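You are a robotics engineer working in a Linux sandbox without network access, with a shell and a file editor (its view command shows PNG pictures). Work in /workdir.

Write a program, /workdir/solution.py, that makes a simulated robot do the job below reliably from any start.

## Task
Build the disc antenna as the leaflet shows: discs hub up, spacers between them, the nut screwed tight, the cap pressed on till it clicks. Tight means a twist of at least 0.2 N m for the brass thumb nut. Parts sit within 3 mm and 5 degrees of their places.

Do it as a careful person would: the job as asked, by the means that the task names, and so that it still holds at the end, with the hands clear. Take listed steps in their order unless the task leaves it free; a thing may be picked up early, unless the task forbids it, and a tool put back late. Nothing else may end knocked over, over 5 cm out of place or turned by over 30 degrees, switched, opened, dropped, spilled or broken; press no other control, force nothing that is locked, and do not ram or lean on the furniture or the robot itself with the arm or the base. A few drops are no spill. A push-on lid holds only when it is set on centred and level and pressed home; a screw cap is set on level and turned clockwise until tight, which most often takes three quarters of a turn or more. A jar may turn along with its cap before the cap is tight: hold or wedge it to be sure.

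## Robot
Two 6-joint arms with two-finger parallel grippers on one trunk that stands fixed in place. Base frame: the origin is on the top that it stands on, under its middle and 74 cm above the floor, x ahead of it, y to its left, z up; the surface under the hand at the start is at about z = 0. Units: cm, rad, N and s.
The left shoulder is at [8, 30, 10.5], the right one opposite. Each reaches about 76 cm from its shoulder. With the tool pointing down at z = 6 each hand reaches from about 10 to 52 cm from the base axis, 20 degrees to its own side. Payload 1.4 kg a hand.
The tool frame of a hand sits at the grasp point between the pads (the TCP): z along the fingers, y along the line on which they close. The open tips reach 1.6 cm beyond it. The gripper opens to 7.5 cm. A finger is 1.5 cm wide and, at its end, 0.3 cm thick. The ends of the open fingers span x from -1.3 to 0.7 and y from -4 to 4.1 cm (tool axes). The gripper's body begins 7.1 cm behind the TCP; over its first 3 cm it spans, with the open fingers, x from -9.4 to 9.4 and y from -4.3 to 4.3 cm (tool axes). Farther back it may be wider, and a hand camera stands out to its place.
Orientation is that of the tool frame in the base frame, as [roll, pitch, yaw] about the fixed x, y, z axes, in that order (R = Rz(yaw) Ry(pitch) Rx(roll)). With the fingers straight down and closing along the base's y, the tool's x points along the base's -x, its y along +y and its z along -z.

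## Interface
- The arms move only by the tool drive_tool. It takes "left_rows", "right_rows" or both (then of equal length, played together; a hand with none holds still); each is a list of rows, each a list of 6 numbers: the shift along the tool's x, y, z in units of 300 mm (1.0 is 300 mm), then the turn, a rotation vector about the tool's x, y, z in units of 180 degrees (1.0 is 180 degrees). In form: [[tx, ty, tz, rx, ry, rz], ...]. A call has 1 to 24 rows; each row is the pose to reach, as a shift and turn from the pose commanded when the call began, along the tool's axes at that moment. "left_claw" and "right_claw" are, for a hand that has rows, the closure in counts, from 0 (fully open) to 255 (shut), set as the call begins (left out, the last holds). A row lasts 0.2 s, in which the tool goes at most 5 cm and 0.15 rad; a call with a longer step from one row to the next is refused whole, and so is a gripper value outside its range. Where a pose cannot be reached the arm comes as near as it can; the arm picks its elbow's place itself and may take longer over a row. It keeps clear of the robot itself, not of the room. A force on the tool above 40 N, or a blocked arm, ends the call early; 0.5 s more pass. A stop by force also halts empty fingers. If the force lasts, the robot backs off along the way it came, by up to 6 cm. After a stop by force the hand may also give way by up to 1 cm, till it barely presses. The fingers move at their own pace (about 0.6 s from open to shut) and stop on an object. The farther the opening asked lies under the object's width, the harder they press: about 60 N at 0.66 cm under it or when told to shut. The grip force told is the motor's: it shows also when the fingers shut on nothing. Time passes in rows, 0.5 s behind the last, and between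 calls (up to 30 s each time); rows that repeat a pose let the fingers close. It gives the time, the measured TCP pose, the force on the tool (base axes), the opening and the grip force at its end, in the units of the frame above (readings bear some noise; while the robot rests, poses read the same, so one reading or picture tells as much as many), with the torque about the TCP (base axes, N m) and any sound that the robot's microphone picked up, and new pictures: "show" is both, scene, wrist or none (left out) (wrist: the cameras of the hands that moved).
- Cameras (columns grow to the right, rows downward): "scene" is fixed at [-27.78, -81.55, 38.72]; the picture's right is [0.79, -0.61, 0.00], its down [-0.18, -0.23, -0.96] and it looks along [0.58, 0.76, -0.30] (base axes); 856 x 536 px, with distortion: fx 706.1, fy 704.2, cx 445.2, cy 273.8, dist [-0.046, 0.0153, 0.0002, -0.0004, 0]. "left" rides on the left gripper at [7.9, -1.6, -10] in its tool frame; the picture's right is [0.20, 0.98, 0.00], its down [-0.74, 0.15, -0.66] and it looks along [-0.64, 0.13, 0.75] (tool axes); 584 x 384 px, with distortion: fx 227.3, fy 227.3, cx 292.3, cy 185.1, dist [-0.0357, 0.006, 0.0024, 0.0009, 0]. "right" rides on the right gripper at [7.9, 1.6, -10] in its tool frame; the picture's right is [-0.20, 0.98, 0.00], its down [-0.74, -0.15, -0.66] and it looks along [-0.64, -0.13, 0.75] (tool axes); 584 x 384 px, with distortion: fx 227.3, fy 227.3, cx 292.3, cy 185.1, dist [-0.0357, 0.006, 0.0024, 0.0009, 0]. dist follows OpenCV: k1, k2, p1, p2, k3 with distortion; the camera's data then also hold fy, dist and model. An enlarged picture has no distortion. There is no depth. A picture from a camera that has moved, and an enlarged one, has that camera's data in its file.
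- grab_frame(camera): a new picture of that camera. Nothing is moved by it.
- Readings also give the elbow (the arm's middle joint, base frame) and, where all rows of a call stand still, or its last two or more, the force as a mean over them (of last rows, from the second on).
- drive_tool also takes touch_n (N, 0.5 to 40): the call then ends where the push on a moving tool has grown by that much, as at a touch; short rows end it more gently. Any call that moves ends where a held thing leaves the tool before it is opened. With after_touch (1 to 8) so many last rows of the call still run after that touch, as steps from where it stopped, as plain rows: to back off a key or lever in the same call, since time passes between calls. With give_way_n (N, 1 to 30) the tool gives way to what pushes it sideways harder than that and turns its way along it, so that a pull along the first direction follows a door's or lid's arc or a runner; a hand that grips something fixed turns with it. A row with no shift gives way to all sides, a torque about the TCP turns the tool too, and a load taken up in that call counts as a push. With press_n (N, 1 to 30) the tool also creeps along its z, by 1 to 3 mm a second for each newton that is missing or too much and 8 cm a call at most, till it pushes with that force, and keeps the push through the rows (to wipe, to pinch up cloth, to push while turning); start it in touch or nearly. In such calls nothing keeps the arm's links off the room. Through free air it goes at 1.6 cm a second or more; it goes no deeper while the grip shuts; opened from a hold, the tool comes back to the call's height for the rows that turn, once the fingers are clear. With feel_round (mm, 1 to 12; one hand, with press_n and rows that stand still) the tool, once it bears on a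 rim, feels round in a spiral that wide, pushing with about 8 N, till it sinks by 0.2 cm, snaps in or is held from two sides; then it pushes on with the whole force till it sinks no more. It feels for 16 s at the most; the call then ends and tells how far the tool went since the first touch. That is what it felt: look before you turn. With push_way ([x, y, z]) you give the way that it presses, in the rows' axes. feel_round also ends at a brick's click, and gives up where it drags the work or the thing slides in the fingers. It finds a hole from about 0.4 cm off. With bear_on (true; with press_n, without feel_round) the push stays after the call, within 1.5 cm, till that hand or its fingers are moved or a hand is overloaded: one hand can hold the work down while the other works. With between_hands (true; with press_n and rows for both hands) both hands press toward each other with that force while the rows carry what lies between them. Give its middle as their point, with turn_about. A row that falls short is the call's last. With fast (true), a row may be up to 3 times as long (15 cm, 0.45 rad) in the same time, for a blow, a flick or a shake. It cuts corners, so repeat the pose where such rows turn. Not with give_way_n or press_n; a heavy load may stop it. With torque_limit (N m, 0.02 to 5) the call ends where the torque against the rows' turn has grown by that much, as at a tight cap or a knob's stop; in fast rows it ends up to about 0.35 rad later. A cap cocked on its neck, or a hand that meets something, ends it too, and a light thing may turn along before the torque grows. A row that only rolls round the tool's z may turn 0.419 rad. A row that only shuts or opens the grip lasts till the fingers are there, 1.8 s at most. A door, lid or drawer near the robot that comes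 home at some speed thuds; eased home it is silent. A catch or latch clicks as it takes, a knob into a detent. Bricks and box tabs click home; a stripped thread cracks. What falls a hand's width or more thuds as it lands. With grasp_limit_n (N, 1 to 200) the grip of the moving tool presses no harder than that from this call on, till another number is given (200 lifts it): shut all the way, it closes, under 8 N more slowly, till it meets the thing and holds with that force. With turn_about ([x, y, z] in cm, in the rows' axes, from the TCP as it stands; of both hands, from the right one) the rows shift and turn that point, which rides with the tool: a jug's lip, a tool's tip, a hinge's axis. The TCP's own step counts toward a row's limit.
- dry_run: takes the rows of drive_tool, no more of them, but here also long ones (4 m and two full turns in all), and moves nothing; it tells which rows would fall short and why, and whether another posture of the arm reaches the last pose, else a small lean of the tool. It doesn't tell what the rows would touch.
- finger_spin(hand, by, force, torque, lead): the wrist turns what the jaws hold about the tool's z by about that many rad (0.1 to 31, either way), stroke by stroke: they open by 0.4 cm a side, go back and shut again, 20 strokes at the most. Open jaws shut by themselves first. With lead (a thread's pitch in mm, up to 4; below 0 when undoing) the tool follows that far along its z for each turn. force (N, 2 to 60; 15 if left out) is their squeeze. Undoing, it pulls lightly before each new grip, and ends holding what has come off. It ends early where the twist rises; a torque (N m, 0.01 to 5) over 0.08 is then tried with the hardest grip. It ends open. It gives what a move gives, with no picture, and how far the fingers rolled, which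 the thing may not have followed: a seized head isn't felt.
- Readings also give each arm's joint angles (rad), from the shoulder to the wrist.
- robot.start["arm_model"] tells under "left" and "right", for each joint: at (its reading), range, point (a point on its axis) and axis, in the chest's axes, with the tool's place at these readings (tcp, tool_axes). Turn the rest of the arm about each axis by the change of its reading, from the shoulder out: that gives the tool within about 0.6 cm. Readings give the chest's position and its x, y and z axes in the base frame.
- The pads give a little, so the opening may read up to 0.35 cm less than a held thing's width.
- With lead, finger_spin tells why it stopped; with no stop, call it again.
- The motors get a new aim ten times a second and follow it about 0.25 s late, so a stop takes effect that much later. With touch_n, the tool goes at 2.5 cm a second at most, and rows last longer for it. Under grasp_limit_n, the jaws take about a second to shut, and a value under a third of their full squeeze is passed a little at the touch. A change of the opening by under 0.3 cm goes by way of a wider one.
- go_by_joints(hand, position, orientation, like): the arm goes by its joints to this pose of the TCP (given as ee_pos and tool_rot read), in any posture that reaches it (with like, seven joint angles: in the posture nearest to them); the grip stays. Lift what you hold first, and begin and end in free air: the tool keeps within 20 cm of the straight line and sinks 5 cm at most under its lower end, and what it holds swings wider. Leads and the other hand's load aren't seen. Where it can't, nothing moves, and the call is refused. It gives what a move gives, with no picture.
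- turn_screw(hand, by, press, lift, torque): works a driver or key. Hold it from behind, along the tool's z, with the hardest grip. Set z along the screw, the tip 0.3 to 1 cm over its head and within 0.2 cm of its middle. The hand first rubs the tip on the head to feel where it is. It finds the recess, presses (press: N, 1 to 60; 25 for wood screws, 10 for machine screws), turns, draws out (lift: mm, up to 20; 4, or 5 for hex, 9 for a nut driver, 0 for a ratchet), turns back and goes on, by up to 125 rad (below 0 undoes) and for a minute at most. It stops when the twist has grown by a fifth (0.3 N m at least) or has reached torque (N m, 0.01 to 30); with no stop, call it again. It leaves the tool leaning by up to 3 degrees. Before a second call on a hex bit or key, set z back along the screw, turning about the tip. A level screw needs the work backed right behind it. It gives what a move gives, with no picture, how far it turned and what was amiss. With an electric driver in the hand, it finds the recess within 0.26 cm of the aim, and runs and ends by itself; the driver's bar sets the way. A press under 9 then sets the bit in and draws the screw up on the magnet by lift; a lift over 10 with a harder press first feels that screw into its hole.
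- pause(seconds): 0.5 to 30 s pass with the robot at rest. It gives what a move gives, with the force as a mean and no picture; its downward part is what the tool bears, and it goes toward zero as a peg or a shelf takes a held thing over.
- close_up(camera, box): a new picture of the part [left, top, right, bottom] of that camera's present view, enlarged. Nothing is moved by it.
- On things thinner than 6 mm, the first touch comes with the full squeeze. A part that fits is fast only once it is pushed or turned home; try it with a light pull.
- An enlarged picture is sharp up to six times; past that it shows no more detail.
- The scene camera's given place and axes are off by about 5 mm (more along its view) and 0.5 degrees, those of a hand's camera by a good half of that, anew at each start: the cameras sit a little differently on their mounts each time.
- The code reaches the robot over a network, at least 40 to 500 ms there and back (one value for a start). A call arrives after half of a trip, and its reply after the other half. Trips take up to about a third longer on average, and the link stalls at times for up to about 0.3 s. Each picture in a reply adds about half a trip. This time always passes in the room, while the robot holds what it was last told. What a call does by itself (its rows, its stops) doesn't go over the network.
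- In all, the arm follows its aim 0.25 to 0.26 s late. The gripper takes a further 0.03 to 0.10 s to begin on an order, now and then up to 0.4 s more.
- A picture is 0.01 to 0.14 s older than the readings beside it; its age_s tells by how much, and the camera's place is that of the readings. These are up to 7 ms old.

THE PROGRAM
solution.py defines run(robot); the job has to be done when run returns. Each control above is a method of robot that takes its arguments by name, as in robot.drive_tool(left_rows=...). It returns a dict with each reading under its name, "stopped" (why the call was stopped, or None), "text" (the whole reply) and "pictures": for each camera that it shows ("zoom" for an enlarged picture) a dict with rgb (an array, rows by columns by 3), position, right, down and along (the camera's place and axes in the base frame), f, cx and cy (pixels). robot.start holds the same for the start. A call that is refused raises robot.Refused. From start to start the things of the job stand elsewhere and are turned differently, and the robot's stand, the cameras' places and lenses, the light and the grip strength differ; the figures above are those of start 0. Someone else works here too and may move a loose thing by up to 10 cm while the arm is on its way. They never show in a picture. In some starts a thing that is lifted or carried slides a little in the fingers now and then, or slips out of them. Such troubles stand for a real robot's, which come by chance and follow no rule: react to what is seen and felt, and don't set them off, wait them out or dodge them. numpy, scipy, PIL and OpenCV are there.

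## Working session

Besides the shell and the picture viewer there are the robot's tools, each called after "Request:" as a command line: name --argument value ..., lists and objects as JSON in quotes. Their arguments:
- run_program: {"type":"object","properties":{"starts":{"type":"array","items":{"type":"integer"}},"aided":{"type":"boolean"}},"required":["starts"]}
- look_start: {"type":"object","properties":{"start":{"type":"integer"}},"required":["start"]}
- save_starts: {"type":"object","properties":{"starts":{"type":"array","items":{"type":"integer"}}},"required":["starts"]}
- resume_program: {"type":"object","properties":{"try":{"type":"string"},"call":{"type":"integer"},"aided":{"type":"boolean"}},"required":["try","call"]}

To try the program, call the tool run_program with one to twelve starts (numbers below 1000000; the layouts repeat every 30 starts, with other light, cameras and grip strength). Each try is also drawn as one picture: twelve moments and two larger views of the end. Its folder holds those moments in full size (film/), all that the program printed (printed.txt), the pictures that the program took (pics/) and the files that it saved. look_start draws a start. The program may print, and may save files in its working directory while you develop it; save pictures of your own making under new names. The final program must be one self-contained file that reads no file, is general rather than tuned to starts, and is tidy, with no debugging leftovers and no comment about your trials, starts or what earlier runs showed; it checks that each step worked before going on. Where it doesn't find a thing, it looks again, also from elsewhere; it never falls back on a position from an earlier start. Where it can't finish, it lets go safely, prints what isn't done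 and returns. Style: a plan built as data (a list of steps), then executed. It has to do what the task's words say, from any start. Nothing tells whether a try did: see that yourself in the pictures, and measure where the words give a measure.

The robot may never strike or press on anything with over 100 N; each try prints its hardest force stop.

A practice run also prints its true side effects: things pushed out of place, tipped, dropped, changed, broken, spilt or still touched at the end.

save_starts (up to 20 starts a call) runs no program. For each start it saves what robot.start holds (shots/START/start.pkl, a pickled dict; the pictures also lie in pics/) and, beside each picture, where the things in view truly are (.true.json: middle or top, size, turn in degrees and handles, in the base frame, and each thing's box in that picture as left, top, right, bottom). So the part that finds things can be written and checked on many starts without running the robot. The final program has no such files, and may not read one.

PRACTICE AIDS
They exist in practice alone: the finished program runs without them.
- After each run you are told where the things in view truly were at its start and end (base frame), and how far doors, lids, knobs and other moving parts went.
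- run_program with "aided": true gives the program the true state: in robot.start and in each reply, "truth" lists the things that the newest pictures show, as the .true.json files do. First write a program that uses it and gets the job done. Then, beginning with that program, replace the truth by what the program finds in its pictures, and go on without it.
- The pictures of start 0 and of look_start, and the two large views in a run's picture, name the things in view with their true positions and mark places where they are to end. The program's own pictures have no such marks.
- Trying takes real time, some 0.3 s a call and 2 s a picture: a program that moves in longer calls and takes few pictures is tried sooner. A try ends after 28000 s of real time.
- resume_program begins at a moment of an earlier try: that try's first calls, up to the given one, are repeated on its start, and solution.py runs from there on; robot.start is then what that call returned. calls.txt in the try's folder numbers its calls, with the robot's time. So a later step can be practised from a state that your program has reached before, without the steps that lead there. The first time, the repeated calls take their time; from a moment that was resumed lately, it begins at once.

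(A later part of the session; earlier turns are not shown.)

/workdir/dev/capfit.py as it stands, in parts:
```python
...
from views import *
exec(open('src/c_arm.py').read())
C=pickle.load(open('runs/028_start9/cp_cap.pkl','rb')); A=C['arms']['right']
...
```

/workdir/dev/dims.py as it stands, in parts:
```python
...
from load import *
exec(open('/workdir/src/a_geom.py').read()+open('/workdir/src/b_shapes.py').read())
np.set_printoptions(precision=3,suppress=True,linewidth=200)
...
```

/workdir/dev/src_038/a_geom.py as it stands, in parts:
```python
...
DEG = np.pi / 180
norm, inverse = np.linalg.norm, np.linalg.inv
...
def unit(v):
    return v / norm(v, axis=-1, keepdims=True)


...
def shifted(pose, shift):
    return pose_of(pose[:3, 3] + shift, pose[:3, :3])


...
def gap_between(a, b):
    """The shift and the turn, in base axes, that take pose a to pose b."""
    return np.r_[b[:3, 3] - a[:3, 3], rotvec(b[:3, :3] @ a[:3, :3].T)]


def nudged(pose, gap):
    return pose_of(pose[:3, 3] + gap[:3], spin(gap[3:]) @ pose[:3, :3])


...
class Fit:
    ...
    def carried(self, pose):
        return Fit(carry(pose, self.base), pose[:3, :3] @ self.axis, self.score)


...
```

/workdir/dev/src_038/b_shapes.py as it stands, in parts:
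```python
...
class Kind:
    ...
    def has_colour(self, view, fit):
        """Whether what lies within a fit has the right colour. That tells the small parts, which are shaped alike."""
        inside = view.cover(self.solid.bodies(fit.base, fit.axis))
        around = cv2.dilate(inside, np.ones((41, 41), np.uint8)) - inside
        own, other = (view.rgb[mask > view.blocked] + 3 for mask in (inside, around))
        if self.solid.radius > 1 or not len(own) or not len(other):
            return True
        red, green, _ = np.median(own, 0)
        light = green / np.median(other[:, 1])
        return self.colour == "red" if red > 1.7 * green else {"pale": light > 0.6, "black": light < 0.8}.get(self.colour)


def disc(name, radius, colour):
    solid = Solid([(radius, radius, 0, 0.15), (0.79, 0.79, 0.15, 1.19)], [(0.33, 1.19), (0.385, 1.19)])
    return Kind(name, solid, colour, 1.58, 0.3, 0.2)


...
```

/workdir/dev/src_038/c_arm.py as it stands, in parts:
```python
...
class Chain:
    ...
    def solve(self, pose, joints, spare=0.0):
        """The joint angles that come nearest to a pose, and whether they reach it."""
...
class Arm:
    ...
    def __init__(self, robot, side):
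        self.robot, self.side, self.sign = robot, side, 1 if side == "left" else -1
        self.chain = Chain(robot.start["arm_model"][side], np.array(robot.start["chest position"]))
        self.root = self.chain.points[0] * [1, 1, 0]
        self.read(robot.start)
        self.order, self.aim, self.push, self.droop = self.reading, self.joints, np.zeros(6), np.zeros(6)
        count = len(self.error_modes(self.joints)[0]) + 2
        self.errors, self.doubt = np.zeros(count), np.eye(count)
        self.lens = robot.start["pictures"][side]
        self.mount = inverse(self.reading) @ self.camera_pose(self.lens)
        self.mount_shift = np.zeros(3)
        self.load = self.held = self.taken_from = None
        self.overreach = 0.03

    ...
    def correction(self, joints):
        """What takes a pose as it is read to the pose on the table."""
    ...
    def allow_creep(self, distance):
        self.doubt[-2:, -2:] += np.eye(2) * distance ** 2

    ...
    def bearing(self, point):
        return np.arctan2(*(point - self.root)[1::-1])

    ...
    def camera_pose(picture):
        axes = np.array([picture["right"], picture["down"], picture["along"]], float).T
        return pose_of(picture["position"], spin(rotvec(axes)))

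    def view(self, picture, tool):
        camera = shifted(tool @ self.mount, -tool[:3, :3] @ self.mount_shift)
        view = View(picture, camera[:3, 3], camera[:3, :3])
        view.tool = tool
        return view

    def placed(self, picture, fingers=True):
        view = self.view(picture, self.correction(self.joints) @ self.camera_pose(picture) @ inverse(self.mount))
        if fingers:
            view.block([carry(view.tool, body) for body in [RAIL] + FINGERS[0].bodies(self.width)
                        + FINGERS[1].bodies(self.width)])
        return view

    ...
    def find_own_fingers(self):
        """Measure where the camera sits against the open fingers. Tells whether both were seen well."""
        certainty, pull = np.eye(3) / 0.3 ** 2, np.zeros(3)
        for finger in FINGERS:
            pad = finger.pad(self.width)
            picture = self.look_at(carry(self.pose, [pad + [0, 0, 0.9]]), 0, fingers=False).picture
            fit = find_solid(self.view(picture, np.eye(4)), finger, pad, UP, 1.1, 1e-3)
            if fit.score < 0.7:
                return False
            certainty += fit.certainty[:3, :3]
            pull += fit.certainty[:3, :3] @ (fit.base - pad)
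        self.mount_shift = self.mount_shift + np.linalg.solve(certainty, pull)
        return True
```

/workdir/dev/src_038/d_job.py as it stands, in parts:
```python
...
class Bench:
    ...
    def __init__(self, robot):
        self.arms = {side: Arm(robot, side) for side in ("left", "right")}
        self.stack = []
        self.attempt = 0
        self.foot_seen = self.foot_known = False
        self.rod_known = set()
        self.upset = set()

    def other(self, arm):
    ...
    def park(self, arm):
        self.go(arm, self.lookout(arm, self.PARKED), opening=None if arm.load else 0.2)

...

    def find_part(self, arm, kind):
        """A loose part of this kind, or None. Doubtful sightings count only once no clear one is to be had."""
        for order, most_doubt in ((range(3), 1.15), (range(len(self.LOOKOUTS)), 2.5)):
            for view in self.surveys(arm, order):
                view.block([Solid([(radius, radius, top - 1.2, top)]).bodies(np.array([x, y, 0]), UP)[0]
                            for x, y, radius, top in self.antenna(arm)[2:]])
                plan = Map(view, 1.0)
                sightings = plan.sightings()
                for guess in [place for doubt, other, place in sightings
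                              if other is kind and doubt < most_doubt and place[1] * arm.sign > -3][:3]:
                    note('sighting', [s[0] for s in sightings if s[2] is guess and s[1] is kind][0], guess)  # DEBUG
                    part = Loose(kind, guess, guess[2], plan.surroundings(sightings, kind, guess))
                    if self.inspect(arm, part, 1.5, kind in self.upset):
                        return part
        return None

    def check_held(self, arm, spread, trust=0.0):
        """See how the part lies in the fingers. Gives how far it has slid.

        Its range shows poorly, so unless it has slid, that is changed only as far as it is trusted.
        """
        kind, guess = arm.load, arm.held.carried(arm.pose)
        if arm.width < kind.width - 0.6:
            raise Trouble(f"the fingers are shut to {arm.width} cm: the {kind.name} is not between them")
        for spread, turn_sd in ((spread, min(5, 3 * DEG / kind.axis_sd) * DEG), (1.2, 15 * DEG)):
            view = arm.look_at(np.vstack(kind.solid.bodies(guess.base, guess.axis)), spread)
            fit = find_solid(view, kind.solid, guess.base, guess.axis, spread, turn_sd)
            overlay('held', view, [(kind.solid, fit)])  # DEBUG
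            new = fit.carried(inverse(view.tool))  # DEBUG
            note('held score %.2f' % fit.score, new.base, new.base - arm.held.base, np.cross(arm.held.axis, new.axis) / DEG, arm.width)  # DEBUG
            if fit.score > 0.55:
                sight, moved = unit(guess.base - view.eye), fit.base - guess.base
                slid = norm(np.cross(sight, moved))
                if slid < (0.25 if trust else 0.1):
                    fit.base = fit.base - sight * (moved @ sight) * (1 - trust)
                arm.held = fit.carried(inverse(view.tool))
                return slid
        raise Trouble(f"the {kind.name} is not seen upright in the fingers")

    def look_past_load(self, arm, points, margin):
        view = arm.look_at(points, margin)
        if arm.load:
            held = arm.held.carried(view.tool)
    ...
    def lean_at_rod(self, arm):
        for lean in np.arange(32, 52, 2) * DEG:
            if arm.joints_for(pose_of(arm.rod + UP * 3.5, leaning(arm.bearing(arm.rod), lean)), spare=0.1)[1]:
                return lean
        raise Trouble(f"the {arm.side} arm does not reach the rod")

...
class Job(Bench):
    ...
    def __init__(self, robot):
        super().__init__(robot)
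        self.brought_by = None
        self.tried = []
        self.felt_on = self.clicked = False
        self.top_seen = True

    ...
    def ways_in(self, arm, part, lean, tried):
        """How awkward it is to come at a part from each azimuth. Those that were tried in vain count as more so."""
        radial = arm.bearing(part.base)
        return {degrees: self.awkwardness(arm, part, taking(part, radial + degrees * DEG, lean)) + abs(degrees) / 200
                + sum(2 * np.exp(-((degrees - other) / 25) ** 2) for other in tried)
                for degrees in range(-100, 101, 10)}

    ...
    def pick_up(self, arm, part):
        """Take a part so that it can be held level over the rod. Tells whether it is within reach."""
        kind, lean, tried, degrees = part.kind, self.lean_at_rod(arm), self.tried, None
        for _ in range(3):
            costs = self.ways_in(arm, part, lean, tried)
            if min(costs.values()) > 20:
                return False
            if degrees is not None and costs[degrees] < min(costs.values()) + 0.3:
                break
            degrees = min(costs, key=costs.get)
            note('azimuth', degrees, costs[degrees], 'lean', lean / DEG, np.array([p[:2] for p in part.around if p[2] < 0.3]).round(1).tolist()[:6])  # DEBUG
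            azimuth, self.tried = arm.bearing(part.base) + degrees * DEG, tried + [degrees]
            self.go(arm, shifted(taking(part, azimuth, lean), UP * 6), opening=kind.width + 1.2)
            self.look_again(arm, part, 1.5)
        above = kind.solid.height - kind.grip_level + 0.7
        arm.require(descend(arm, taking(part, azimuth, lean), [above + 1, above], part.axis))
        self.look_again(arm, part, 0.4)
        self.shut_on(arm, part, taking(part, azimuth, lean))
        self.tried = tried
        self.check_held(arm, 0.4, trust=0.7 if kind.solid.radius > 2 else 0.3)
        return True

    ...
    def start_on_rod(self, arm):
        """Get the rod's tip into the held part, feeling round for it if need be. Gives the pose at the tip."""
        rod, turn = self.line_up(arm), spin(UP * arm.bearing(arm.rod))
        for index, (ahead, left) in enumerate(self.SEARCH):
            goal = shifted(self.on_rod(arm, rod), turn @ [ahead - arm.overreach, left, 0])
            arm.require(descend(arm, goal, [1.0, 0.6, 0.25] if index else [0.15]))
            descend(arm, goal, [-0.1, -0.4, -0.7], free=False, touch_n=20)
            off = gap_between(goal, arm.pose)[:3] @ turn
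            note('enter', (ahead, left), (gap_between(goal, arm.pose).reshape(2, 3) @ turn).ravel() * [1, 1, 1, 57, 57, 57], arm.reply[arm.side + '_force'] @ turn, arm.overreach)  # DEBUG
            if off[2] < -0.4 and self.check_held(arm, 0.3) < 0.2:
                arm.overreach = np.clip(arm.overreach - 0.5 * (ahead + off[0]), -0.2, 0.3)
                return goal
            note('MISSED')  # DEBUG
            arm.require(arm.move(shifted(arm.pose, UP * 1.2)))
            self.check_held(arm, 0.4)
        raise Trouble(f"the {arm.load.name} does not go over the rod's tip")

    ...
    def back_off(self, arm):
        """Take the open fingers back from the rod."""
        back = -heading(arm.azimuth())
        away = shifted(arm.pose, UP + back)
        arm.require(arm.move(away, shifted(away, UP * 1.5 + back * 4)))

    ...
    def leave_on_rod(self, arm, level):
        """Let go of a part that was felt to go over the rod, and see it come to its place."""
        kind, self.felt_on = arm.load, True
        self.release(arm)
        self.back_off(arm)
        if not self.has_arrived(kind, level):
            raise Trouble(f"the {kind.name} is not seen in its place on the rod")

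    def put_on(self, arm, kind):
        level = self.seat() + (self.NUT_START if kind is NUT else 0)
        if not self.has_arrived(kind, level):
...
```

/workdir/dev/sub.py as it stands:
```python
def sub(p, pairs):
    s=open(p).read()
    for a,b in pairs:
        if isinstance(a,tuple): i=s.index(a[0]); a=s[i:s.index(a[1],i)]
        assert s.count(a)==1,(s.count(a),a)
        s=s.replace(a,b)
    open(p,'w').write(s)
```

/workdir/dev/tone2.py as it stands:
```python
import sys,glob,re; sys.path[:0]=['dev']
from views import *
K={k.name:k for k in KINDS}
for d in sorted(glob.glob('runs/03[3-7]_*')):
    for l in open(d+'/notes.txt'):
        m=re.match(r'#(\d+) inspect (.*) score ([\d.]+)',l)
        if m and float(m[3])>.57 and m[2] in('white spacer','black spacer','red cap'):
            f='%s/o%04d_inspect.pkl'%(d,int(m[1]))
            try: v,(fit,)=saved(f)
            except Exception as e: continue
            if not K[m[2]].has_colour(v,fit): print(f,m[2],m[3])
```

```bash
cd /workdir && cat > /tmp/p.py <<'E'
import sys; sys.path.insert(0,'dev')
from sub import sub
sub('src/b_shapes.py',[(('''        red, green, _ = np.median(own, 0)''','''

def disc('''),'''        (red, green, _), floor = np.median(own, 0), np.median(other[:, 1])
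        if red > 1.7 * green:
            return self.colour == "red"
        if self.colour == "pale":
            return np.percentile(own[:, 0], 85) > min(1.2 * floor, 200) and green > 0.6 * floor
        return self.colour == "black" and green < 0.8 * floor
''')])
sub('src/c_arm.py',[('''        self.mount = inverse(self.reading) @ self.camera_pose(self.lens)
        self.mount_shift = np.zeros(3)
''','''        self.mount = self.told_mount = inverse(self.reading) @ self.camera_pose(self.lens)
        self.pictures = 1
'''),
('''        camera = shifted(tool @ self.mount, -tool[:3, :3] @ self.mount_shift)
''','''        camera = tool @ self.mount
'''),
('''        view = self.view(picture, self.correction(self.joints) @ self.camera_pose(picture) @ inverse(self.mount))
''','''        """The view of a new picture. Its camera's place tells the tool's, by how the two differ on average."""
        camera = self.camera_pose(picture)
        self.pictures += 1
        self.told_mount = nudged(self.told_mount,
                                 gap_between(self.told_mount, inverse(self.reading) @ camera) / self.pictures)
        view = self.view(picture, self.correction(self.joints) @ camera @ inverse(self.told_mount))
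'''),
('''        self.mount_shift = self.mount_shift + np.linalg.solve(certainty, pull)
''','''        self.mount = shifted(self.mount, -np.linalg.solve(certainty, pull))
''')])
sub('src/d_job.py',[(('''                sight, moved = unit(guess.base - view.eye)''','''                return slid'''),'''                held = fit.carried(inverse(view.tool))
                sight, moved = unit(arm.held.base - arm.mount[:3, 3]), held.base - arm.held.base
                slid = norm(np.cross(sight, moved))
                if slid < (0.25 if trust else 0.1):
                    held.base = held.base - sight * (moved @ sight) * (1 - trust)
                arm.held = held
'''),
('''            if off[2] < -0.4 and self.check_held(arm, 0.3) < 0.2:
''','''            if off[2] < -0.4 and norm(off[:2] + [ahead, left]) < 0.62 and self.check_held(arm, 0.3) < 0.2:
'''),
('''        self.back_off(arm)
        self.park(arm)
        if most < self.TIGHT + 0.03:
''','''        self.back_off(arm)
        self.park(arm)
        for each in self.arms.values():
            each.allow_creep(1.0)
        if most < self.TIGHT + 0.03:
'''),
('''                for guess in [place for doubt, other, place in sightings
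                              if other is kind and doubt < most_doubt and place[1] * arm.sign > -3][:3]:
''','''                ranked = sorted(((doubt + 0.55 * len(self.tried_at(place)[:2]), place)
                                 for doubt, other, place in sightings if other is kind and place[1] * arm.sign > -3),
                                key=lambda pair: pair[0])
                for guess in [place for doubt, place in ranked if doubt < most_doubt][:3]:
'''),
('''    def find_part(self, arm, kind):
''','''    def tried_at(self, place):
        """The azimuths from which a part has been tried for here in vain, within the present step."""
        return [degrees for other, degrees in self.tried if norm((other - place)[:2]) < 1.5]

    def find_part(self, arm, kind):
'''),
('''        self.upset = set()
''','''        self.upset, self.tried = set(), []
'''),
('''        self.brought_by = None
        self.tried = []
''','''        self.brought_by = None
'''),
('''        kind, lean, tried, degrees = part.kind, self.lean_at_rod(arm), self.tried, None
        for _ in range(3):
            costs = self.ways_in(arm, part, lean, tried)
''','''        kind, lean, before, degrees = part.kind, self.lean_at_rod(arm), self.tried, None
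        tried = self.tried_at(part.base)
        for _ in range(3):
            costs = self.ways_in(arm, part, lean, tried)
'''),
('''            azimuth, self.tried = arm.bearing(part.base) + degrees * DEG, tried + [degrees]
''','''            azimuth, self.tried = arm.bearing(part.base) + degrees * DEG, before + [(part.base, degrees)]
'''),
('''        self.tried = tried
''','''        self.tried = before
'''),
])
E
python /tmp/p.py && ./mk.sh dev/hook.py && sed -i 's/03\[3-7\]/03[1-9]/' dev/tone2.py && python dev/tone2.py; grep -n "mount" src/*.py
```

```text
runs/033_start68/o0096_inspect.pkl white spacer 0.86
runs/033_start68/o0286_inspect.pkl white spacer 0.79
runs/033_start68/o0288_inspect.pkl white spacer 0.72
runs/033_start68/o0295_inspect.pkl white spacer 0.77
runs/033_start68/o0297_inspect.pkl white spacer 0.68
runs/033_start68/o0303_inspect.pkl white spacer 0.79
runs/033_start68/o0305_inspect.pkl white spacer 0.65
runs/037_start61/o0169_inspect.pkl white spacer 0.69
runs/037_start61/o0172_inspect.pkl white spacer 0.67
runs/038_start114/o0099_inspect.pkl white spacer 0.73
runs/038_start114/o0101_inspect.pkl white spacer 0.70
runs/038_start114/o0107_inspect.pkl white spacer 0.87
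runs/038_start114/o0117_inspect.pkl white spacer 0.87
runs/038_start114/o0119_inspect.pkl white spacer 0.60
runs/038_start114/o0126_inspect.pkl white spacer 0.86
runs/038_start114/o0136_inspect.pkl white spacer 0.86
runs/038_start114/o0145_inspect.pkl white spacer 0.87
runs/038_start114/o0147_inspect.pkl white spacer 0.59
runs/038_start98/o0015_inspect.pkl black spacer 0.87
src/c_arm.py:63:        self.mount = self.told_mount = inverse(self.reading) @ self.camera_pose(self.lens)
src/c_arm.py:244:        camera = tool @ self.mount
src/c_arm.py:253:        self.told_mount = nudged(self.told_mount,
src/c_arm.py:254:                                 gap_between(self.told_mount, inverse(self.reading) @ camera) / self.pictures)
src/c_arm.py:255:        view = self.view(picture, self.correction(self.joints) @ camera @ inverse(self.told_mount))
src/c_arm.py:286:        self.mount = shifted(self.mount, -np.linalg.solve(certainty, pull))
src/d_job.py:163:                sight, moved = unit(arm.held.base - arm.mount[:3, 3]), held.base - arm.held.base
```

```bash
cd /workdir && cat > /tmp/p.py <<'E'
import sys; sys.path.insert(0,'dev')
from sub import sub
sub('src/b_shapes.py',[(('''        if red > 1.7 * green:''','''

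def disc('''),'''        pale = np.percentile(own[:, 0], 85) > min(1.2 * floor, 200) and green > 0.6 * floor
        return self.colour == ("red" if red > 1.7 * green else "pale" if pale else "black")
''')])
E
python /tmp/p.py && ./mk.sh dev/hook.py && python dev/tone2.py | grep -v 'white spacer'; cp -r src dev/src_039
```

```text
(no output)
```

Request:
run_program --starts '[98,114,66,68,108,109,110,111,112,115,116,117]' --aided true

```text
start 98: the program ran to its end; ended at 1384 s after 864 calls; force stops 0; side effects: none; picture: runs/039_start98/film.png
truly, at the start (base frame, cm): antenna foot middle [17.3, 12.4, 10.4], turned -10.0 degrees; large silver disc middle [30.1, 43.1, 1.0], turned -89.0 degrees; short white spacer middle [17.9, -13.2, 1.0], turned -88.0 degrees; copper disc middle [31.5, 32.6, 1.0], turned -89.0 degrees; short white spacer middle [19.0, -19.2, 1.0], turned -50.0 degrees; long black spacer middle [18.3, -25.0, 1.4], turned 167.0 degrees; small silver disc middle [17.7, 31.9, 1.0], turned -89.0 degrees; long black spacer middle [24.4, -12.9, 1.4], turned -88.0 degrees; small silver disc middle [22.6, 37.0, 1.0], turned -89.0 degrees; long black spacer middle [24.7, -19.9, 1.4], turned -88.0 degrees; small silver disc middle [32.5, -13.7, 1.0], turned -88.0 degrees; brass thumb nut middle [32.7, -20.9, 1.1], turned -88.0 degrees; red tip cap middle [34.7, -25.7, 1.2], turned -94.0 degrees; spacer tray middle [25.9, -19.9, 0.6], turned -88.0 degrees; red test lead middle [28.1, -42.0, 0.3]; disc tray middle [24.7, 38.2, 0.6], turned -89.0 degrees
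truly, at the end (base frame, cm): antenna foot middle [17.0, 13.0, 10.4], turned -16.0 degrees; large silver disc middle [17.1, 13.0, 3.2], turned -178.0 degrees; copper disc middle [17.0, 12.9, 5.4], turned -161.0 degrees; gold disc middle [17.0, 12.9, 7.7], turned 127.0 degrees; small silver disc middle [17.1, 13.0, 14.1], turned 108.0 degrees; small silver disc middle [17.1, 13.0, 10.9], turned -178.0 degrees; long black spacer middle [17.0, 12.9, 9.3], turned -8.0 degrees; small silver disc middle [17.1, 13.0, 17.3], turned -62.0 degrees; brass thumb nut middle [17.0, 13.0, 18.6], turned 173.0 degrees; red tip cap middle [17.0, 13.0, 20.5], turned -27.0 degrees; disc tray middle [24.7, 38.2, 0.6], turned -89.0 degrees; red test plug middle [15.9, -40.0, 0.6], turned 90.0 degrees; red test lead middle [28.1, -42.0, 0.3]; red test plug middle [15.9, -44.0, 0.6], turned 90.0 degrees; yellow test plug middle [15.9, -46.0, 0.6], turned 90.0 degrees; yellow test lead middle [28.1, -48.0, 0.3]
#320 put on the first small silver disc: the small silver disc is no longer seen where it was
#864 The antenna is built.

start 114: the program ran to its end; ended at 698 s after 437 calls; force stops 0; side effects: none; picture: runs/039_start114/film.png
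truly, at the start (base frame, cm): antenna foot middle [17.2, 5.4, 10.4], turned 59.0 degrees; large silver disc middle [30.5, 43.1, 1.0], turned -84.0 degrees; short white spacer middle [19.5, -12.8, 1.0], turned 167.0 degrees; copper disc middle [32.6, 32.7, 1.0], turned -84.0 degrees; short white spacer middle [19.2, -18.0, 1.0], turned -92.0 degrees; gold disc middle [18.7, 43.1, 1.0], turned -84.0 degrees; long black spacer middle [18.9, -25.0, 1.4], turned -92.0 degrees; small silver disc middle [18.9, 30.9, 1.0], turned -84.0 degrees; long black spacer middle [26.0, -11.3, 1.4], turned -92.0 degrees; small silver disc middle [23.4, 36.4, 1.0], turned -84.0 degrees; long black spacer middle [25.8, -18.2, 1.4], turned -92.0 degrees; small silver disc middle [35.6, -14.6, 1.0], turned 5.0 degrees; brass thumb nut middle [33.7, -19.7, 1.1], turned -92.0 degrees; red tip cap middle [33.5, -25.9, 1.2], turned -92.0 degrees; antenna leaflet middle [54.1, 19.0, 13.3], turned -89.0 degrees; disc tray middle [25.5, 37.8, 0.6], turned -84.0 degrees
truly, at the end (base frame, cm): antenna foot middle [17.2, 5.4, 10.4], turned 59.0 degrees; large silver disc middle [17.2, 5.4, 3.2], turned -174.0 degrees; copper disc middle [17.2, 5.4, 5.5], turned -151.0 degrees; gold disc middle [18.7, 43.1, 1.0], turned -84.0 degrees; long black spacer middle [18.9, -25.0, 1.4], turned -92.0 degrees; small silver disc middle [18.9, 30.9, 1.0], turned -84.0 degrees; long black spacer middle [26.1, -11.2, 1.4], turned -92.0 degrees; small silver disc middle [23.4, 36.4, 1.0], turned -84.0 degrees; long black spacer middle [25.8, -18.2, 1.4], turned -92.0 degrees; small silver disc middle [35.6, -14.6, 1.0], turned 5.0 degrees; brass thumb nut middle [33.7, -19.7, 1.1], turned -92.0 degrees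; red tip cap middle [33.5, -25.9, 1.2], turned -92.0 degrees; red test plug middle [15.9, -40.0, 0.6], turned 90.0 degrees; disc tray middle [25.5, 37.8, 0.6], turned -84.0 degrees; red test lead middle [28.1, -42.0, 0.3]; red test plug middle [15.9, -44.0, 0.6], turned 90.0 degrees
#260 put on the gold disc: no gold disc is in sight and in reach
#295 put on the gold disc: no gold disc is in sight and in reach
#330 put on the gold disc: no gold disc is in sight and in reach
#365 put on the gold disc: no gold disc is in sight and in reach
#400 put on the gold disc: no gold disc is in sight and in reach
#435 put on the gold disc: no gold disc is in sight and in reach
#437 Not done: put on the gold disc; put on the first black spacer; put on the first small silver disc; put on the second black spacer; put on the second s

start 66: the program ran to its end; ended at 1205 s after 892 calls; force stops 0; side effects: none; picture: runs/039_start66/film.png
truly, at the start (base frame, cm): antenna foot middle [36.7, -1.5, 10.4], turned -120.0 degrees; large silver disc middle [40.6, 26.7, 1.0], turned -80.0 degrees; short white spacer middle [27.8, -27.5, 1.0], turned -90.0 degrees; copper disc middle [43.4, 16.5, 1.0], turned -80.0 degrees; short white spacer middle [27.8, -34.5, 1.0], turned -90.0 degrees; gold disc middle [28.9, 26.0, 1.0], turned -80.0 degrees; long black spacer middle [27.8, -41.5, 1.4], turned -90.0 degrees; small silver disc middle [29.9, 13.8, 1.0], turned -80.0 degrees; long black spacer middle [34.4, -27.5, 1.4], turned -90.0 degrees; small silver disc middle [34.0, 19.5, 1.0], turned -80.0 degrees; long black spacer middle [33.4, -33.8, 1.4], turned -31.0 degrees; small silver disc middle [42.4, -28.5, 1.0], turned -90.0 degrees; brass thumb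 nut middle [42.4, -35.7, 1.1], turned -90.0 degrees; red tip cap middle [42.4, -41.9, 1.2], turned -90.0 degrees; spacer tray middle [35.6, -34.5, 0.6], turned -90.0 degrees; disc tray middle [36.0, 21.1, 0.6], turned -80.0 degrees
truly, at the end (base frame, cm): antenna foot middle [36.7, -1.5, 10.4], turned -120.0 degrees; large silver disc middle [36.7, -1.4, 3.2], turned -114.0 degrees; copper disc middle [36.8, -1.5, 5.5], turned -113.0 degrees; gold disc middle [36.7, -1.4, 7.7], turned -133.0 degrees; small silver disc middle [36.7, -1.4, 14.1], turned -122.0 degrees; long black spacer middle [36.7, -1.5, 9.3], turned -63.0 degrees; small silver disc middle [36.7, -1.5, 10.9], turned -122.0 degrees; small silver disc middle [36.7, -1.5, 17.3], turned -64.0 degrees; brass thumb nut middle [36.7, -1.5, 18.6], turned -178.0 degrees; red tip cap middle [36.7, -1.5, 20.5], turned -28.0 degrees; blue test plug middle [25.9, 40.5, 0.6], turned 90.0 degrees; blue test plug middle [25.9, 44.5, 0.6], turned 90.0 degrees; grey test plug middle [25.9, 46.5, 0.6], turned 90.0 degrees; grey test plug middle [25.9, 50.5, 0.6], turned 90.0 degrees; spacer tray middle [35.6, -34.5, 0.6], turned -90.0 degrees; black test plug middle [25.9, 52.5, 0.6], turned 90.0 degrees
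#68 put on the large silver disc: the fingers are shut to 0.01 cm: the large silver disc is not between them
#341 put on the first small silver disc: the small silver disc is no longer seen where it was
#892 The antenna is built.

start 68: the program ran to its end; ended at 1576 s after 917 calls; force stops 0; side effects: none; picture: runs/039_start68/film.png
truly, at the start (base frame, cm): antenna foot middle [17.3, 12.4, 10.4], turned -10.0 degrees; large silver disc middle [30.1, 43.1, 1.0], turned -89.0 degrees; short white spacer middle [17.9, -13.2, 1.0], turned -88.0 degrees; copper disc middle [31.5, 32.6, 1.0], turned -89.0 degrees; short white spacer middle [19.0, -19.2, 1.0], turned -50.0 degrees; gold disc middle [18.4, 44.1, 1.0], turned -89.0 degrees; long black spacer middle [18.3, -25.0, 1.4], turned 167.0 degrees; small silver disc middle [17.7, 31.9, 1.0], turned -89.0 degrees; long black spacer middle [24.4, -12.9, 1.4], turned -88.0 degrees; long black spacer middle [24.7, -19.9, 1.4], turned -88.0 degrees; small silver disc middle [32.5, -13.7, 1.0], turned -88.0 degrees; brass thumb nut middle [32.7, -20.9, 1.1], turned -88.0 degrees; red tip cap middle [34.7, -25.7, 1.2], turned -94.0 degrees; spacer tray middle [25.9, -19.9, 0.6], turned -88.0 degrees; red test lead middle [28.1, -42.0, 0.3]; disc tray middle [24.7, 38.2, 0.6], turned -89.0 degrees
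truly, at the end (base frame, cm): antenna foot middle [17.4, 12.4, 10.4], turned -11.0 degrees; large silver disc middle [17.3, 12.4, 3.2], turned -172.0 degrees; copper disc middle [17.4, 12.4, 5.5], turned -154.0 degrees; gold disc middle [17.4, 12.5, 7.7], turned 132.0 degrees; small silver disc middle [17.3, 12.4, 14.1], turned 115.0 degrees; small silver disc middle [17.4, 12.3, 10.9], turned 112.0 degrees; long black spacer middle [17.4, 12.4, 9.3], turned -8.0 degrees; small silver disc middle [17.4, 12.4, 17.3], turned -54.0 degrees; brass thumb nut middle [17.4, 12.4, 18.6], turned -146.0 degrees; red tip cap middle [17.4, 12.4, 20.5], turned -30.0 degrees; disc tray middle [24.7, 38.2, 0.6], turned -89.0 degrees; red test plug middle [15.9, -40.0, 0.6], turned 90.0 degrees; red test lead middle [28.1, -42.0, 0.3]; red test plug middle [15.9, -44.0, 0.6], turned 90.0 degrees; yellow test plug middle [15.9, -46.0, 0.6], turned 90.0 degrees; yellow test lead middle [28.1, -48.0, 0.3]
#198 put on the second white spacer: the right arm did not get there: stopped in row 16 (right hand): the held thing left the tool; the commanded pose is n
#369 put on the first small silver disc: the left arm did not get there: stopped in row 14 (left hand): the held thing left the tool; the commanded pose is
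#917 The antenna is built.

start 108: the program ran to its end; ended at 1190 s after 866 calls; force stops 0; side effects: none; picture: runs/039_start108/film.png
truly, at the start (base frame, cm): antenna foot middle [13.8, 7.2, 10.4], turned -47.0 degrees; large silver disc middle [36.2, 39.2, 1.0], turned -93.0 degrees; short white spacer middle [22.9, -16.7, 1.0], turned -93.0 degrees; copper disc middle [36.6, 28.5, 1.0], turned -93.0 degrees; short white spacer middle [23.1, -25.4, 1.0], turned -56.0 degrees; gold disc middle [24.5, 41.1, 1.0], turned -93.0 degrees; long black spacer middle [23.6, -28.9, 1.4], turned 42.0 degrees; small silver disc middle [22.8, 28.9, 1.0], turned -93.0 degrees; long black spacer middle [30.2, -19.0, 1.4], turned 67.0 degrees; small silver disc middle [28.1, 33.6, 1.0], turned -93.0 degrees; long black spacer middle [29.1, -24.0, 1.4], turned -93.0 degrees; small silver disc middle [37.4, -18.5, 1.0], turned -93.0 degrees; brass thumb nut middle [37.0, -25.7, 1.1], turned -93.0 degrees; red tip cap middle [35.0, -31.4, 1.2], turned -147.0 degrees; disc tray middle [30.4, 34.7, 0.6], turned -93.0 degrees; spacer tray middle [30.3, -24.1, 0.6], turned -93.0 degrees
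truly, at the end (base frame, cm): antenna foot middle [13.9, 8.4, 10.4], turned -64.0 degrees; large silver disc middle [13.9, 8.4, 3.2], turned 161.0 degrees; copper disc middle [13.9, 8.4, 5.5], turned 178.0 degrees; gold disc middle [13.9, 8.4, 7.7], turned 132.0 degrees; long black spacer middle [13.9, 8.3, 9.3], turned 36.0 degrees; small silver disc middle [14.0, 8.4, 10.9], turned 133.0 degrees; long black spacer middle [13.9, 8.4, 15.7], turned 136.0 degrees; small silver disc middle [13.9, 8.3, 14.1], turned 155.0 degrees; long black spacer middle [13.9, 8.4, 12.5], turned -63.0 degrees; small silver disc middle [14.0, 8.4, 17.3], turned -70.0 degrees; brass thumb nut middle [13.9, 8.4, 18.6], turned 142.0 degrees; red tip cap middle [13.9, 8.4, 20.5], turned -66.0 degrees; red test plug middle [20.9, -45.0, 0.6], turned 90.0 degrees; red test plug middle [20.9, -49.0, 0.6], turned 90.0 degrees; disc tray middle [30.4, 34.7, 0.6], turned -93.0 degrees; blue test plug middle [20.9, 50.5, 0.6], turned 90.0 degrees
#866 The antenna is built.

start 109: the program ran to its end; ended at 1432 s after 848 calls; force stops 0; side effects: none; picture: runs/039_start109/film.png
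truly, at the start (base frame, cm): antenna foot middle [25.6, -8.4, 10.4], turned 107.0 degrees; large silver disc middle [41.4, 24.4, 1.0], turned -83.0 degrees; short white spacer middle [28.6, -31.9, 1.0], turned -93.0 degrees; copper disc middle [43.7, 14.0, 1.0], turned -83.0 degrees; short white spacer middle [26.6, -37.5, 1.0], turned 109.0 degrees; gold disc middle [29.7, 24.3, 1.0], turned -83.0 degrees; long black spacer middle [28.0, -45.9, 1.4], turned -93.0 degrees; small silver disc middle [30.1, 12.0, 1.0], turned -83.0 degrees; long black spacer middle [35.2, -32.2, 1.4], turned -93.0 degrees; small silver disc middle [34.5, 17.6, 1.0], turned -83.0 degrees; long black spacer middle [34.9, -39.2, 1.4], turned -93.0 degrees; small silver disc middle [43.2, -33.5, 1.0], turned -93.0 degrees; brass thumb nut middle [42.9, -40.7, 1.1], turned -93.0 degrees; red tip cap middle [43.6, -45.2, 1.2], turned 93.0 degrees; blue test lead middle [38.0, 37.5, 0.3]; spacer tray middle [36.1, -39.2, 0.6], turned -93.0 degrees
truly, at the end (base frame, cm): antenna foot middle [24.8, -8.3, 10.4], turned 97.0 degrees; large silver disc middle [24.8, -8.4, 3.2], turned -145.0 degrees; short white spacer middle [24.7, -8.4, 6.6], turned -45.0 degrees; copper disc middle [24.8, -8.3, 5.5], turned -142.0 degrees; gold disc middle [24.8, -8.3, 7.7], turned -151.0 degrees; long black spacer middle [24.7, -8.3, 12.5], turned -34.0 degrees; small silver disc middle [24.8, -8.3, 10.9], turned -132.0 degrees; long black spacer middle [24.8, -8.3, 15.7], turned -66.0 degrees; small silver disc middle [24.7, -8.3, 14.1], turned -152.0 degrees; long black spacer middle [24.8, -8.3, 9.3], turned -45.0 degrees; small silver disc middle [24.8, -8.3, 17.3], turned -67.0 degrees; brass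 thumb nut middle [24.8, -8.3, 18.6], turned -172.0 degrees; red tip cap middle [24.8, -8.3, 20.5], turned 162.0 degrees; blue test plug middle [25.9, 39.5, 0.6], turned 90.0 degrees; blue test plug middle [25.9, 35.5, 0.6], turned 90.0 degrees; grey test plug middle [25.9, 41.5, 0.6], turned 90.0 degrees
#848 The antenna is built.

start 110: the program ran to its end; ended at 1108 s after 847 calls; force stops 0; side effects: none; picture: runs/039_start110/film.png
truly, at the start (base frame, cm): antenna foot middle [27.4, -8.9, 10.4], turned 129.0 degrees; large silver disc middle [36.3, 29.6, 1.0], turned -89.0 degrees; short white spacer middle [22.8, -27.5, 1.0], turned -90.0 degrees; copper disc middle [37.6, 19.0, 1.0], turned -89.0 degrees; short white spacer middle [22.8, -34.5, 1.0], turned -90.0 degrees; gold disc middle [24.6, 30.6, 1.0], turned -89.0 degrees; small silver disc middle [23.8, 18.4, 1.0], turned -89.0 degrees; long black spacer middle [29.4, -27.5, 1.4], turned -90.0 degrees; small silver disc middle [28.7, 23.5, 1.0], turned -89.0 degrees; long black spacer middle [29.4, -34.5, 1.4], turned -90.0 degrees; small silver disc middle [37.4, -28.5, 1.0], turned -90.0 degrees; brass thumb nut middle [37.4, -35.7, 1.1], turned -90.0 degrees; red tip cap middle [36.9, -40.7, 1.2], turned -60.0 degrees; disc tray middle [30.9, 24.7, 0.6], turned -89.0 degrees; spacer tray middle [30.6, -34.5, 0.6], turned -90.0 degrees; blue test lead middle [33.0, 42.5, 0.3]
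truly, at the end (base frame, cm): antenna foot middle [27.3, -8.9, 10.4], turned 127.0 degrees; large silver disc middle [27.3, -8.9, 3.2], turned -154.0 degrees; copper disc middle [27.3, -8.9, 5.5], turned -137.0 degrees; gold disc middle [27.3, -8.9, 7.7], turned 157.0 degrees; small silver disc middle [27.3, -8.8, 14.1], turned -99.0 degrees; small silver disc middle [27.4, -8.8, 10.9], turned -115.0 degrees; small silver disc middle [27.3, -8.9, 17.3], turned -64.0 degrees; brass thumb nut middle [27.3, -8.9, 18.6], turned -177.0 degrees; red tip cap middle [27.3, -8.9, 20.5], turned 6.0 degrees; blue test plug middle [20.9, 40.5, 0.6], turned 90.0 degrees; blue test plug middle [20.9, 44.5, 0.6], turned 90.0 degrees; grey test plug middle [20.9, 46.5, 0.6], turned 90.0 degrees; spacer tray middle [30.6, -34.5, 0.6], turned -90.0 degrees; blue test lead middle [33.0, 42.5, 0.3]; grey test plug middle [20.9, 50.5, 0.6], turned 90.0 degrees; black test plug middle [20.9, 52.5, 0.6], turned 90.0 degrees
#847 The antenna is built.

start 111: the program ran to its end; ended at 1402 s after 856 calls; force stops 0; side effects: none; picture: runs/039_start111/film.png
truly, at the start (base frame, cm): antenna foot middle [31.1, -0.2, 10.4], turned -79.0 degrees; large silver disc middle [35.4, 33.3, 1.0], turned -82.0 degrees; short white spacer middle [22.8, -22.5, 1.0], turned -90.0 degrees; copper disc middle [37.9, 23.0, 1.0], turned -82.0 degrees; short white spacer middle [22.8, -29.5, 1.0], turned -90.0 degrees; gold disc middle [23.6, 33.0, 1.0], turned -82.0 degrees; small silver disc middle [24.3, 20.7, 1.0], turned -82.0 degrees; long black spacer middle [29.5, -24.0, 1.4], turned -107.0 degrees; small silver disc middle [28.5, 26.4, 1.0], turned -82.0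 degrees; long black spacer middle [28.2, -29.6, 1.4], turned 90.0 degrees; small silver disc middle [37.4, -23.5, 1.0], turned -90.0 degrees; brass thumb nut middle [37.4, -30.7, 1.1], turned -90.0 degrees; red tip cap middle [38.1, -38.8, 1.2], turned -133.0 degrees; spacer tray middle [30.6, -29.5, 0.6], turned -90.0 degrees; disc tray middle [30.6, 27.8, 0.6], turned -82.0 degrees; blue test lead middle [33.0, 47.5, 0.3]
truly, at the end (base frame, cm): antenna foot middle [31.1, -0.2, 10.4], turned -80.0 degrees; large silver disc middle [31.1, -0.2, 3.2], turned -140.0 degrees; copper disc middle [31.1, -0.2, 5.5], turned -124.0 degrees; gold disc middle [31.1, -0.2, 7.7], turned -175.0 degrees; small silver disc middle [31.1, -0.1, 14.1], turned -86.0 degrees; small silver disc middle [31.1, -0.2, 10.9], turned -143.0 degrees; small silver disc middle [31.1, -0.1, 17.3], turned -71.0 degrees; brass thumb nut middle [31.1, -0.2, 18.6], turned -173.0 degrees; red tip cap middle [31.1, -0.2, 20.5], turned -11.0 degrees; blue test plug middle [20.9, 45.5, 0.6], turned 90.0 degrees; blue test plug middle [20.9, 49.5, 0.6], turned 90.0 degrees; red test plug middle [20.9, -50.0, 0.6], turned 90.0 degrees; grey test plug middle [20.9, 51.5, 0.6], turned 90.0 degrees; spacer tray middle [30.6, -29.5, 0.6], turned -90.0 degrees; disc tray middle [30.6, 27.8, 0.6], turned -82.0 degrees; blue test lead middle [33.0, 47.5, 0.3]
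#856 The antenna is built.

start 112: the program ran to its end; ended at 1155 s after 847 calls; force stops 0; side effects: none; picture: runs/039_start112/film.png
truly, at the start (base frame, cm): antenna foot middle [16.9, -1.6, 10.4], turned -27.0 degrees; large silver disc middle [36.1, 32.3, 1.0], turned -90.0 degrees; copper disc middle [37.2, 21.7, 1.0], turned -90.0 degrees; short white spacer middle [22.9, -31.2, 1.0], turned 166.0 degrees; gold disc middle [24.4, 33.5, 1.0], turned -90.0 degrees; long black spacer middle [22.8, -36.5, 1.4], turned -90.0 degrees; small silver disc middle [21.7, 20.3, 1.0], turned 60.0 degrees; long black spacer middle [29.4, -22.5, 1.4], turned -90.0 degrees; small silver disc middle [28.4, 26.3, 1.0], turned -90.0 degrees; long black spacer middle [29.4, -29.5, 1.4], turned -90.0 degrees; small silver disc middle [37.4, -23.5, 1.0], turned -90.0 degrees; brass thumb nut middle [37.4, -30.7, 1.1], turned -90.0 degrees; red tip cap middle [37.4, -36.9, 1.2], turned -90.0 degrees; spacer tray middle [30.6, -29.5, 0.6], turned -90.0 degrees; disc tray middle [30.6, 27.5, 0.6], turned -90.0 degrees; blue test lead middle [33.0, 47.5, 0.3]
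truly, at the end (base frame, cm): antenna foot middle [16.9, -1.5, 10.4], turned -27.0 degrees; large silver disc middle [16.9, -1.6, 3.2], turned -168.0 degrees; copper disc middle [16.9, -1.5, 5.5], turned -149.0 degrees; short white spacer middle [16.9, -1.6, 6.6], turned -79.0 degrees; gold disc middle [17.0, -1.6, 7.7], turned 151.0 degrees; long black spacer middle [16.9, -1.5, 9.3], turned 20.0 degrees; small silver disc middle [16.9, -1.6, 14.1], turned 49.0 degrees; long black spacer middle [16.9, -1.5, 12.5], turned -53.0 degrees; small silver disc middle [16.9, -1.6, 10.9], turned -172.0 degrees; long black spacer middle [16.9, -1.6, 15.7], turned -38.0 degrees; small silver disc middle [16.9, -1.5, 17.3], turned -50.0 degrees; brass thumb nut middle [16.9, -1.5, 18.6], turned -134.0 degrees; red tip cap middle [16.9, -1.5, 20.5], turned -9.0 degrees; blue test plug middle [20.9, 45.5, 0.6], turned 90.0 degrees; blue test plug middle [20.9, 49.5, 0.6], turned 90.0 degrees; red test plug middle [20.9, -50.0, 0.6], turned 90.0 degrees
#847 The antenna is built.

start 115: the program ran to its end; ended at 1285 s after 864 calls; force stops 0; side effects: none; picture: runs/039_start115/film.png
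truly, at the start (base frame, cm): antenna foot middle [35.0, 3.2, 10.4], turned 72.0 degrees; large silver disc middle [36.1, 37.3, 1.0], turned -90.0 degrees; copper disc middle [37.2, 25.7, 1.0], turned -87.0 degrees; short white spacer middle [22.6, -23.6, 1.0], turned -93.0 degrees; gold disc middle [24.4, 38.5, 1.0], turned -90.0 degrees; long black spacer middle [23.4, -32.2, 1.4], turned -109.0 degrees; small silver disc middle [21.4, 27.2, 1.0], turned 135.0 degrees; small silver disc middle [28.4, 31.3, 1.0], turned -90.0 degrees; long black spacer middle [29.2, -23.9, 1.4], turned -93.0 degrees; small silver disc middle [37.5, -18.3, 1.0], turned -93.0 degrees; brass thumb nut middle [37.1, -25.5, 1.1], turned -93.0 degrees; red tip cap middle [34.9, -31.7, 1.2], turned -125.0 degrees; disc tray middle [30.6, 32.5, 0.6], turned -90.0 degrees; spacer tray middle [30.4, -24.0, 0.6], turned -93.0 degrees; red test lead middle [33.1, -47.0, 0.3]; antenna leaflet middle [57.6, 11.9, 13.3], turned -96.0 degrees
truly, at the end (base frame, cm): antenna foot middle [38.4, 11.6, 10.4], turned 67.0 degrees; large silver disc middle [38.3, 11.6, 3.2], turned -141.0 degrees; copper disc middle [38.4, 11.6, 5.5], turned -116.0 degrees; gold disc middle [38.4, 11.7, 7.7], turned -176.0 degrees; long black spacer middle [38.4, 11.6, 12.5], turned -27.0 degrees; small silver disc middle [38.4, 11.6, 10.9], turned 52.0 degrees; long black spacer middle [38.4, 11.6, 15.7], turned -86.0 degrees; small silver disc middle [38.4, 11.6, 14.1], turned -153.0 degrees; long black spacer middle [38.4, 11.6, 9.3], turned -42.0 degrees; small silver disc middle [38.4, 11.6, 17.3], turned -81.0 degrees; brass thumb nut middle [38.4, 11.6, 18.6], turned 154.0 degrees; red tip cap middle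 [38.4, 11.6, 20.5], turned -68.0 degrees; red test plug middle [20.9, -45.0, 0.6], turned 90.0 degrees; disc tray middle [30.6, 32.5, 0.6], turned -90.0 degrees; red test plug middle [20.9, -49.0, 0.6], turned 90.0 degrees; blue test plug middle [20.9, 50.5, 0.6], turned 90.0 degrees
#28 find the rod with the left hand: the left camera does not see the rod where it was
#864 The antenna is built.

start 116: the program ran to its end; ended at 1137 s after 848 calls; force stops 0; side effects: none; picture: runs/039_start116/film.png
truly, at the start (base frame, cm): antenna foot middle [22.4, -10.3, 10.4], turned -150.0 degrees; large silver disc middle [35.2, 23.3, 1.0], turned -89.0 degrees; short white spacer middle [21.5, -33.2, 1.0], turned -169.0 degrees; copper disc middle [36.4, 12.7, 1.0], turned -89.0 degrees; short white spacer middle [22.8, -39.5, 1.0], turned -90.0 degrees; gold disc middle [24.0, 25.7, 1.0], turned -8.0 degrees; long black spacer middle [22.8, -46.5, 1.4], turned -90.0 degrees; small silver disc middle [22.6, 12.1, 1.0], turned -89.0 degrees; long black spacer middle [29.4, -32.5, 1.4], turned -90.0 degrees; small silver disc middle [27.6, 17.2, 1.0], turned -89.0 degrees; long black spacer middle [29.4, -39.5, 1.4], turned -90.0 degrees; small silver disc middle [37.4, -33.5, 1.0], turned -90.0 degrees; brass thumb nut middle [36.7, -39.8, 1.1], turned 88.0 degrees; red tip cap middle [38.6, -44.8, 1.2], turned -60.0 degrees; blue test lead middle [33.0, 37.5, 0.3]; antenna leaflet middle [55.9, -22.4, 13.3], turned -90.0 degrees
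truly, at the end (base frame, cm): antenna foot middle [21.4, -10.3, 10.4], turned -165.0 degrees; large silver disc middle [21.3, -10.2, 3.2], turned -157.0 degrees; copper disc middle [21.4, -10.3, 5.5], turned -150.0 degrees; gold disc middle [21.3, -10.3, 7.7], turned -45.0 degrees; long black spacer middle [21.4, -10.3, 12.5], turned -22.0 degrees; small silver disc middle [21.4, -10.4, 14.1], turned -117.0 degrees; long black spacer middle [21.4, -10.3, 15.7], turned -54.0 degrees; small silver disc middle [21.4, -10.3, 10.9], turned -157.0 degrees; long black spacer middle [21.4, -10.3, 9.3], turned -40.0 degrees; small silver disc middle [21.4, -10.4, 17.3], turned -62.0 degrees; brass thumb nut middle [21.4, -10.3, 18.6], turned 11.0 degrees; red tip cap middle [21.4, -10.3, 20.5], turned 16.0 degrees; blue test plug middle [20.9, 39.5, 0.6], turned 90.0 degrees; blue test plug middle [20.9, 35.5, 0.6], turned 90.0 degrees; grey test plug middle [20.9, 41.5, 0.6], turned 90.0 degrees; grey test plug middle [20.9, 45.5, 0.6], turned 90.0 degrees
#790 screw the nut tight: the fingers do not shut on the nut: they stand 0.01 cm apart
#848 The antenna is built.

start 117: the program ran to its end; ended at 1137 s after 849 calls; force stops 0; side effects: none; picture: runs/039_start117/film.png
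truly, at the start (base frame, cm): antenna foot middle [25.2, -11.0, 10.4], turned 37.0 degrees; large silver disc middle [36.4, 29.6, 1.0], turned -89.0 degrees; short white spacer middle [23.1, -27.6, 1.0], turned -90.0 degrees; copper disc middle [37.7, 19.0, 1.0], turned -89.0 degrees; short white spacer middle [23.0, -33.1, 1.0], turned 94.0 degrees; gold disc middle [24.6, 30.5, 1.0], turned -89.0 degrees; small silver disc middle [23.9, 18.3, 1.0], turned -89.0 degrees; long black spacer middle [29.7, -27.6, 1.4], turned -90.0 degrees; small silver disc middle [28.8, 23.4, 1.0], turned -89.0 degrees; long black spacer middle [31.7, -35.0, 1.4], turned 94.0 degrees; small silver disc middle [39.1, -29.8, 1.0], turned 74.0 degrees; brass thumb nut middle [37.7, -35.9, 1.1], turned -90.0 degrees; red tip cap middle [37.6, -42.1, 1.2], turned -90.0 degrees; spacer tray middle [30.9, -34.7, 0.6], turned -90.0 degrees; disc tray middle [31.0, 24.7, 0.6], turned -89.0 degrees; blue test lead middle [33.0, 42.5, 0.3]
truly, at the end (base frame, cm): antenna foot middle [25.2, -11.0, 10.4], turned 35.0 degrees; large silver disc middle [25.2, -11.1, 3.2], turned -154.0 degrees; copper disc middle [25.2, -11.1, 5.5], turned -134.0 degrees; gold disc middle [25.2, -11.1, 7.7], turned 158.0 degrees; small silver disc middle [25.2, -11.1, 14.1], turned -102.0 degrees; small silver disc middle [25.2, -11.0, 10.9], turned -146.0 degrees; small silver disc middle [25.1, -11.0, 17.3], turned 98.0 degrees; brass thumb nut middle [25.2, -11.0, 18.6], turned -177.0 degrees; red tip cap middle [25.2, -11.0, 20.5], turned -26.0 degrees; blue test plug middle [20.9, 40.5, 0.6], turned 90.0 degrees; blue test plug middle [20.9, 44.5, 0.6], turned 90.0 degrees; grey test plug middle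 [20.9, 46.5, 0.6], turned 90.0 degrees; spacer tray middle [31.0, -34.6, 0.6], turned -91.0 degrees; grey test plug middle [20.9, 50.5, 0.6], turned 90.0 degrees; blue test lead middle [33.0, 42.5, 0.3]; black test plug middle [20.9, 52.5, 0.6], turned 90.0 degrees
#136 put on the copper disc: the copper disc is no longer seen where it was
#849 The antenna is built.
```

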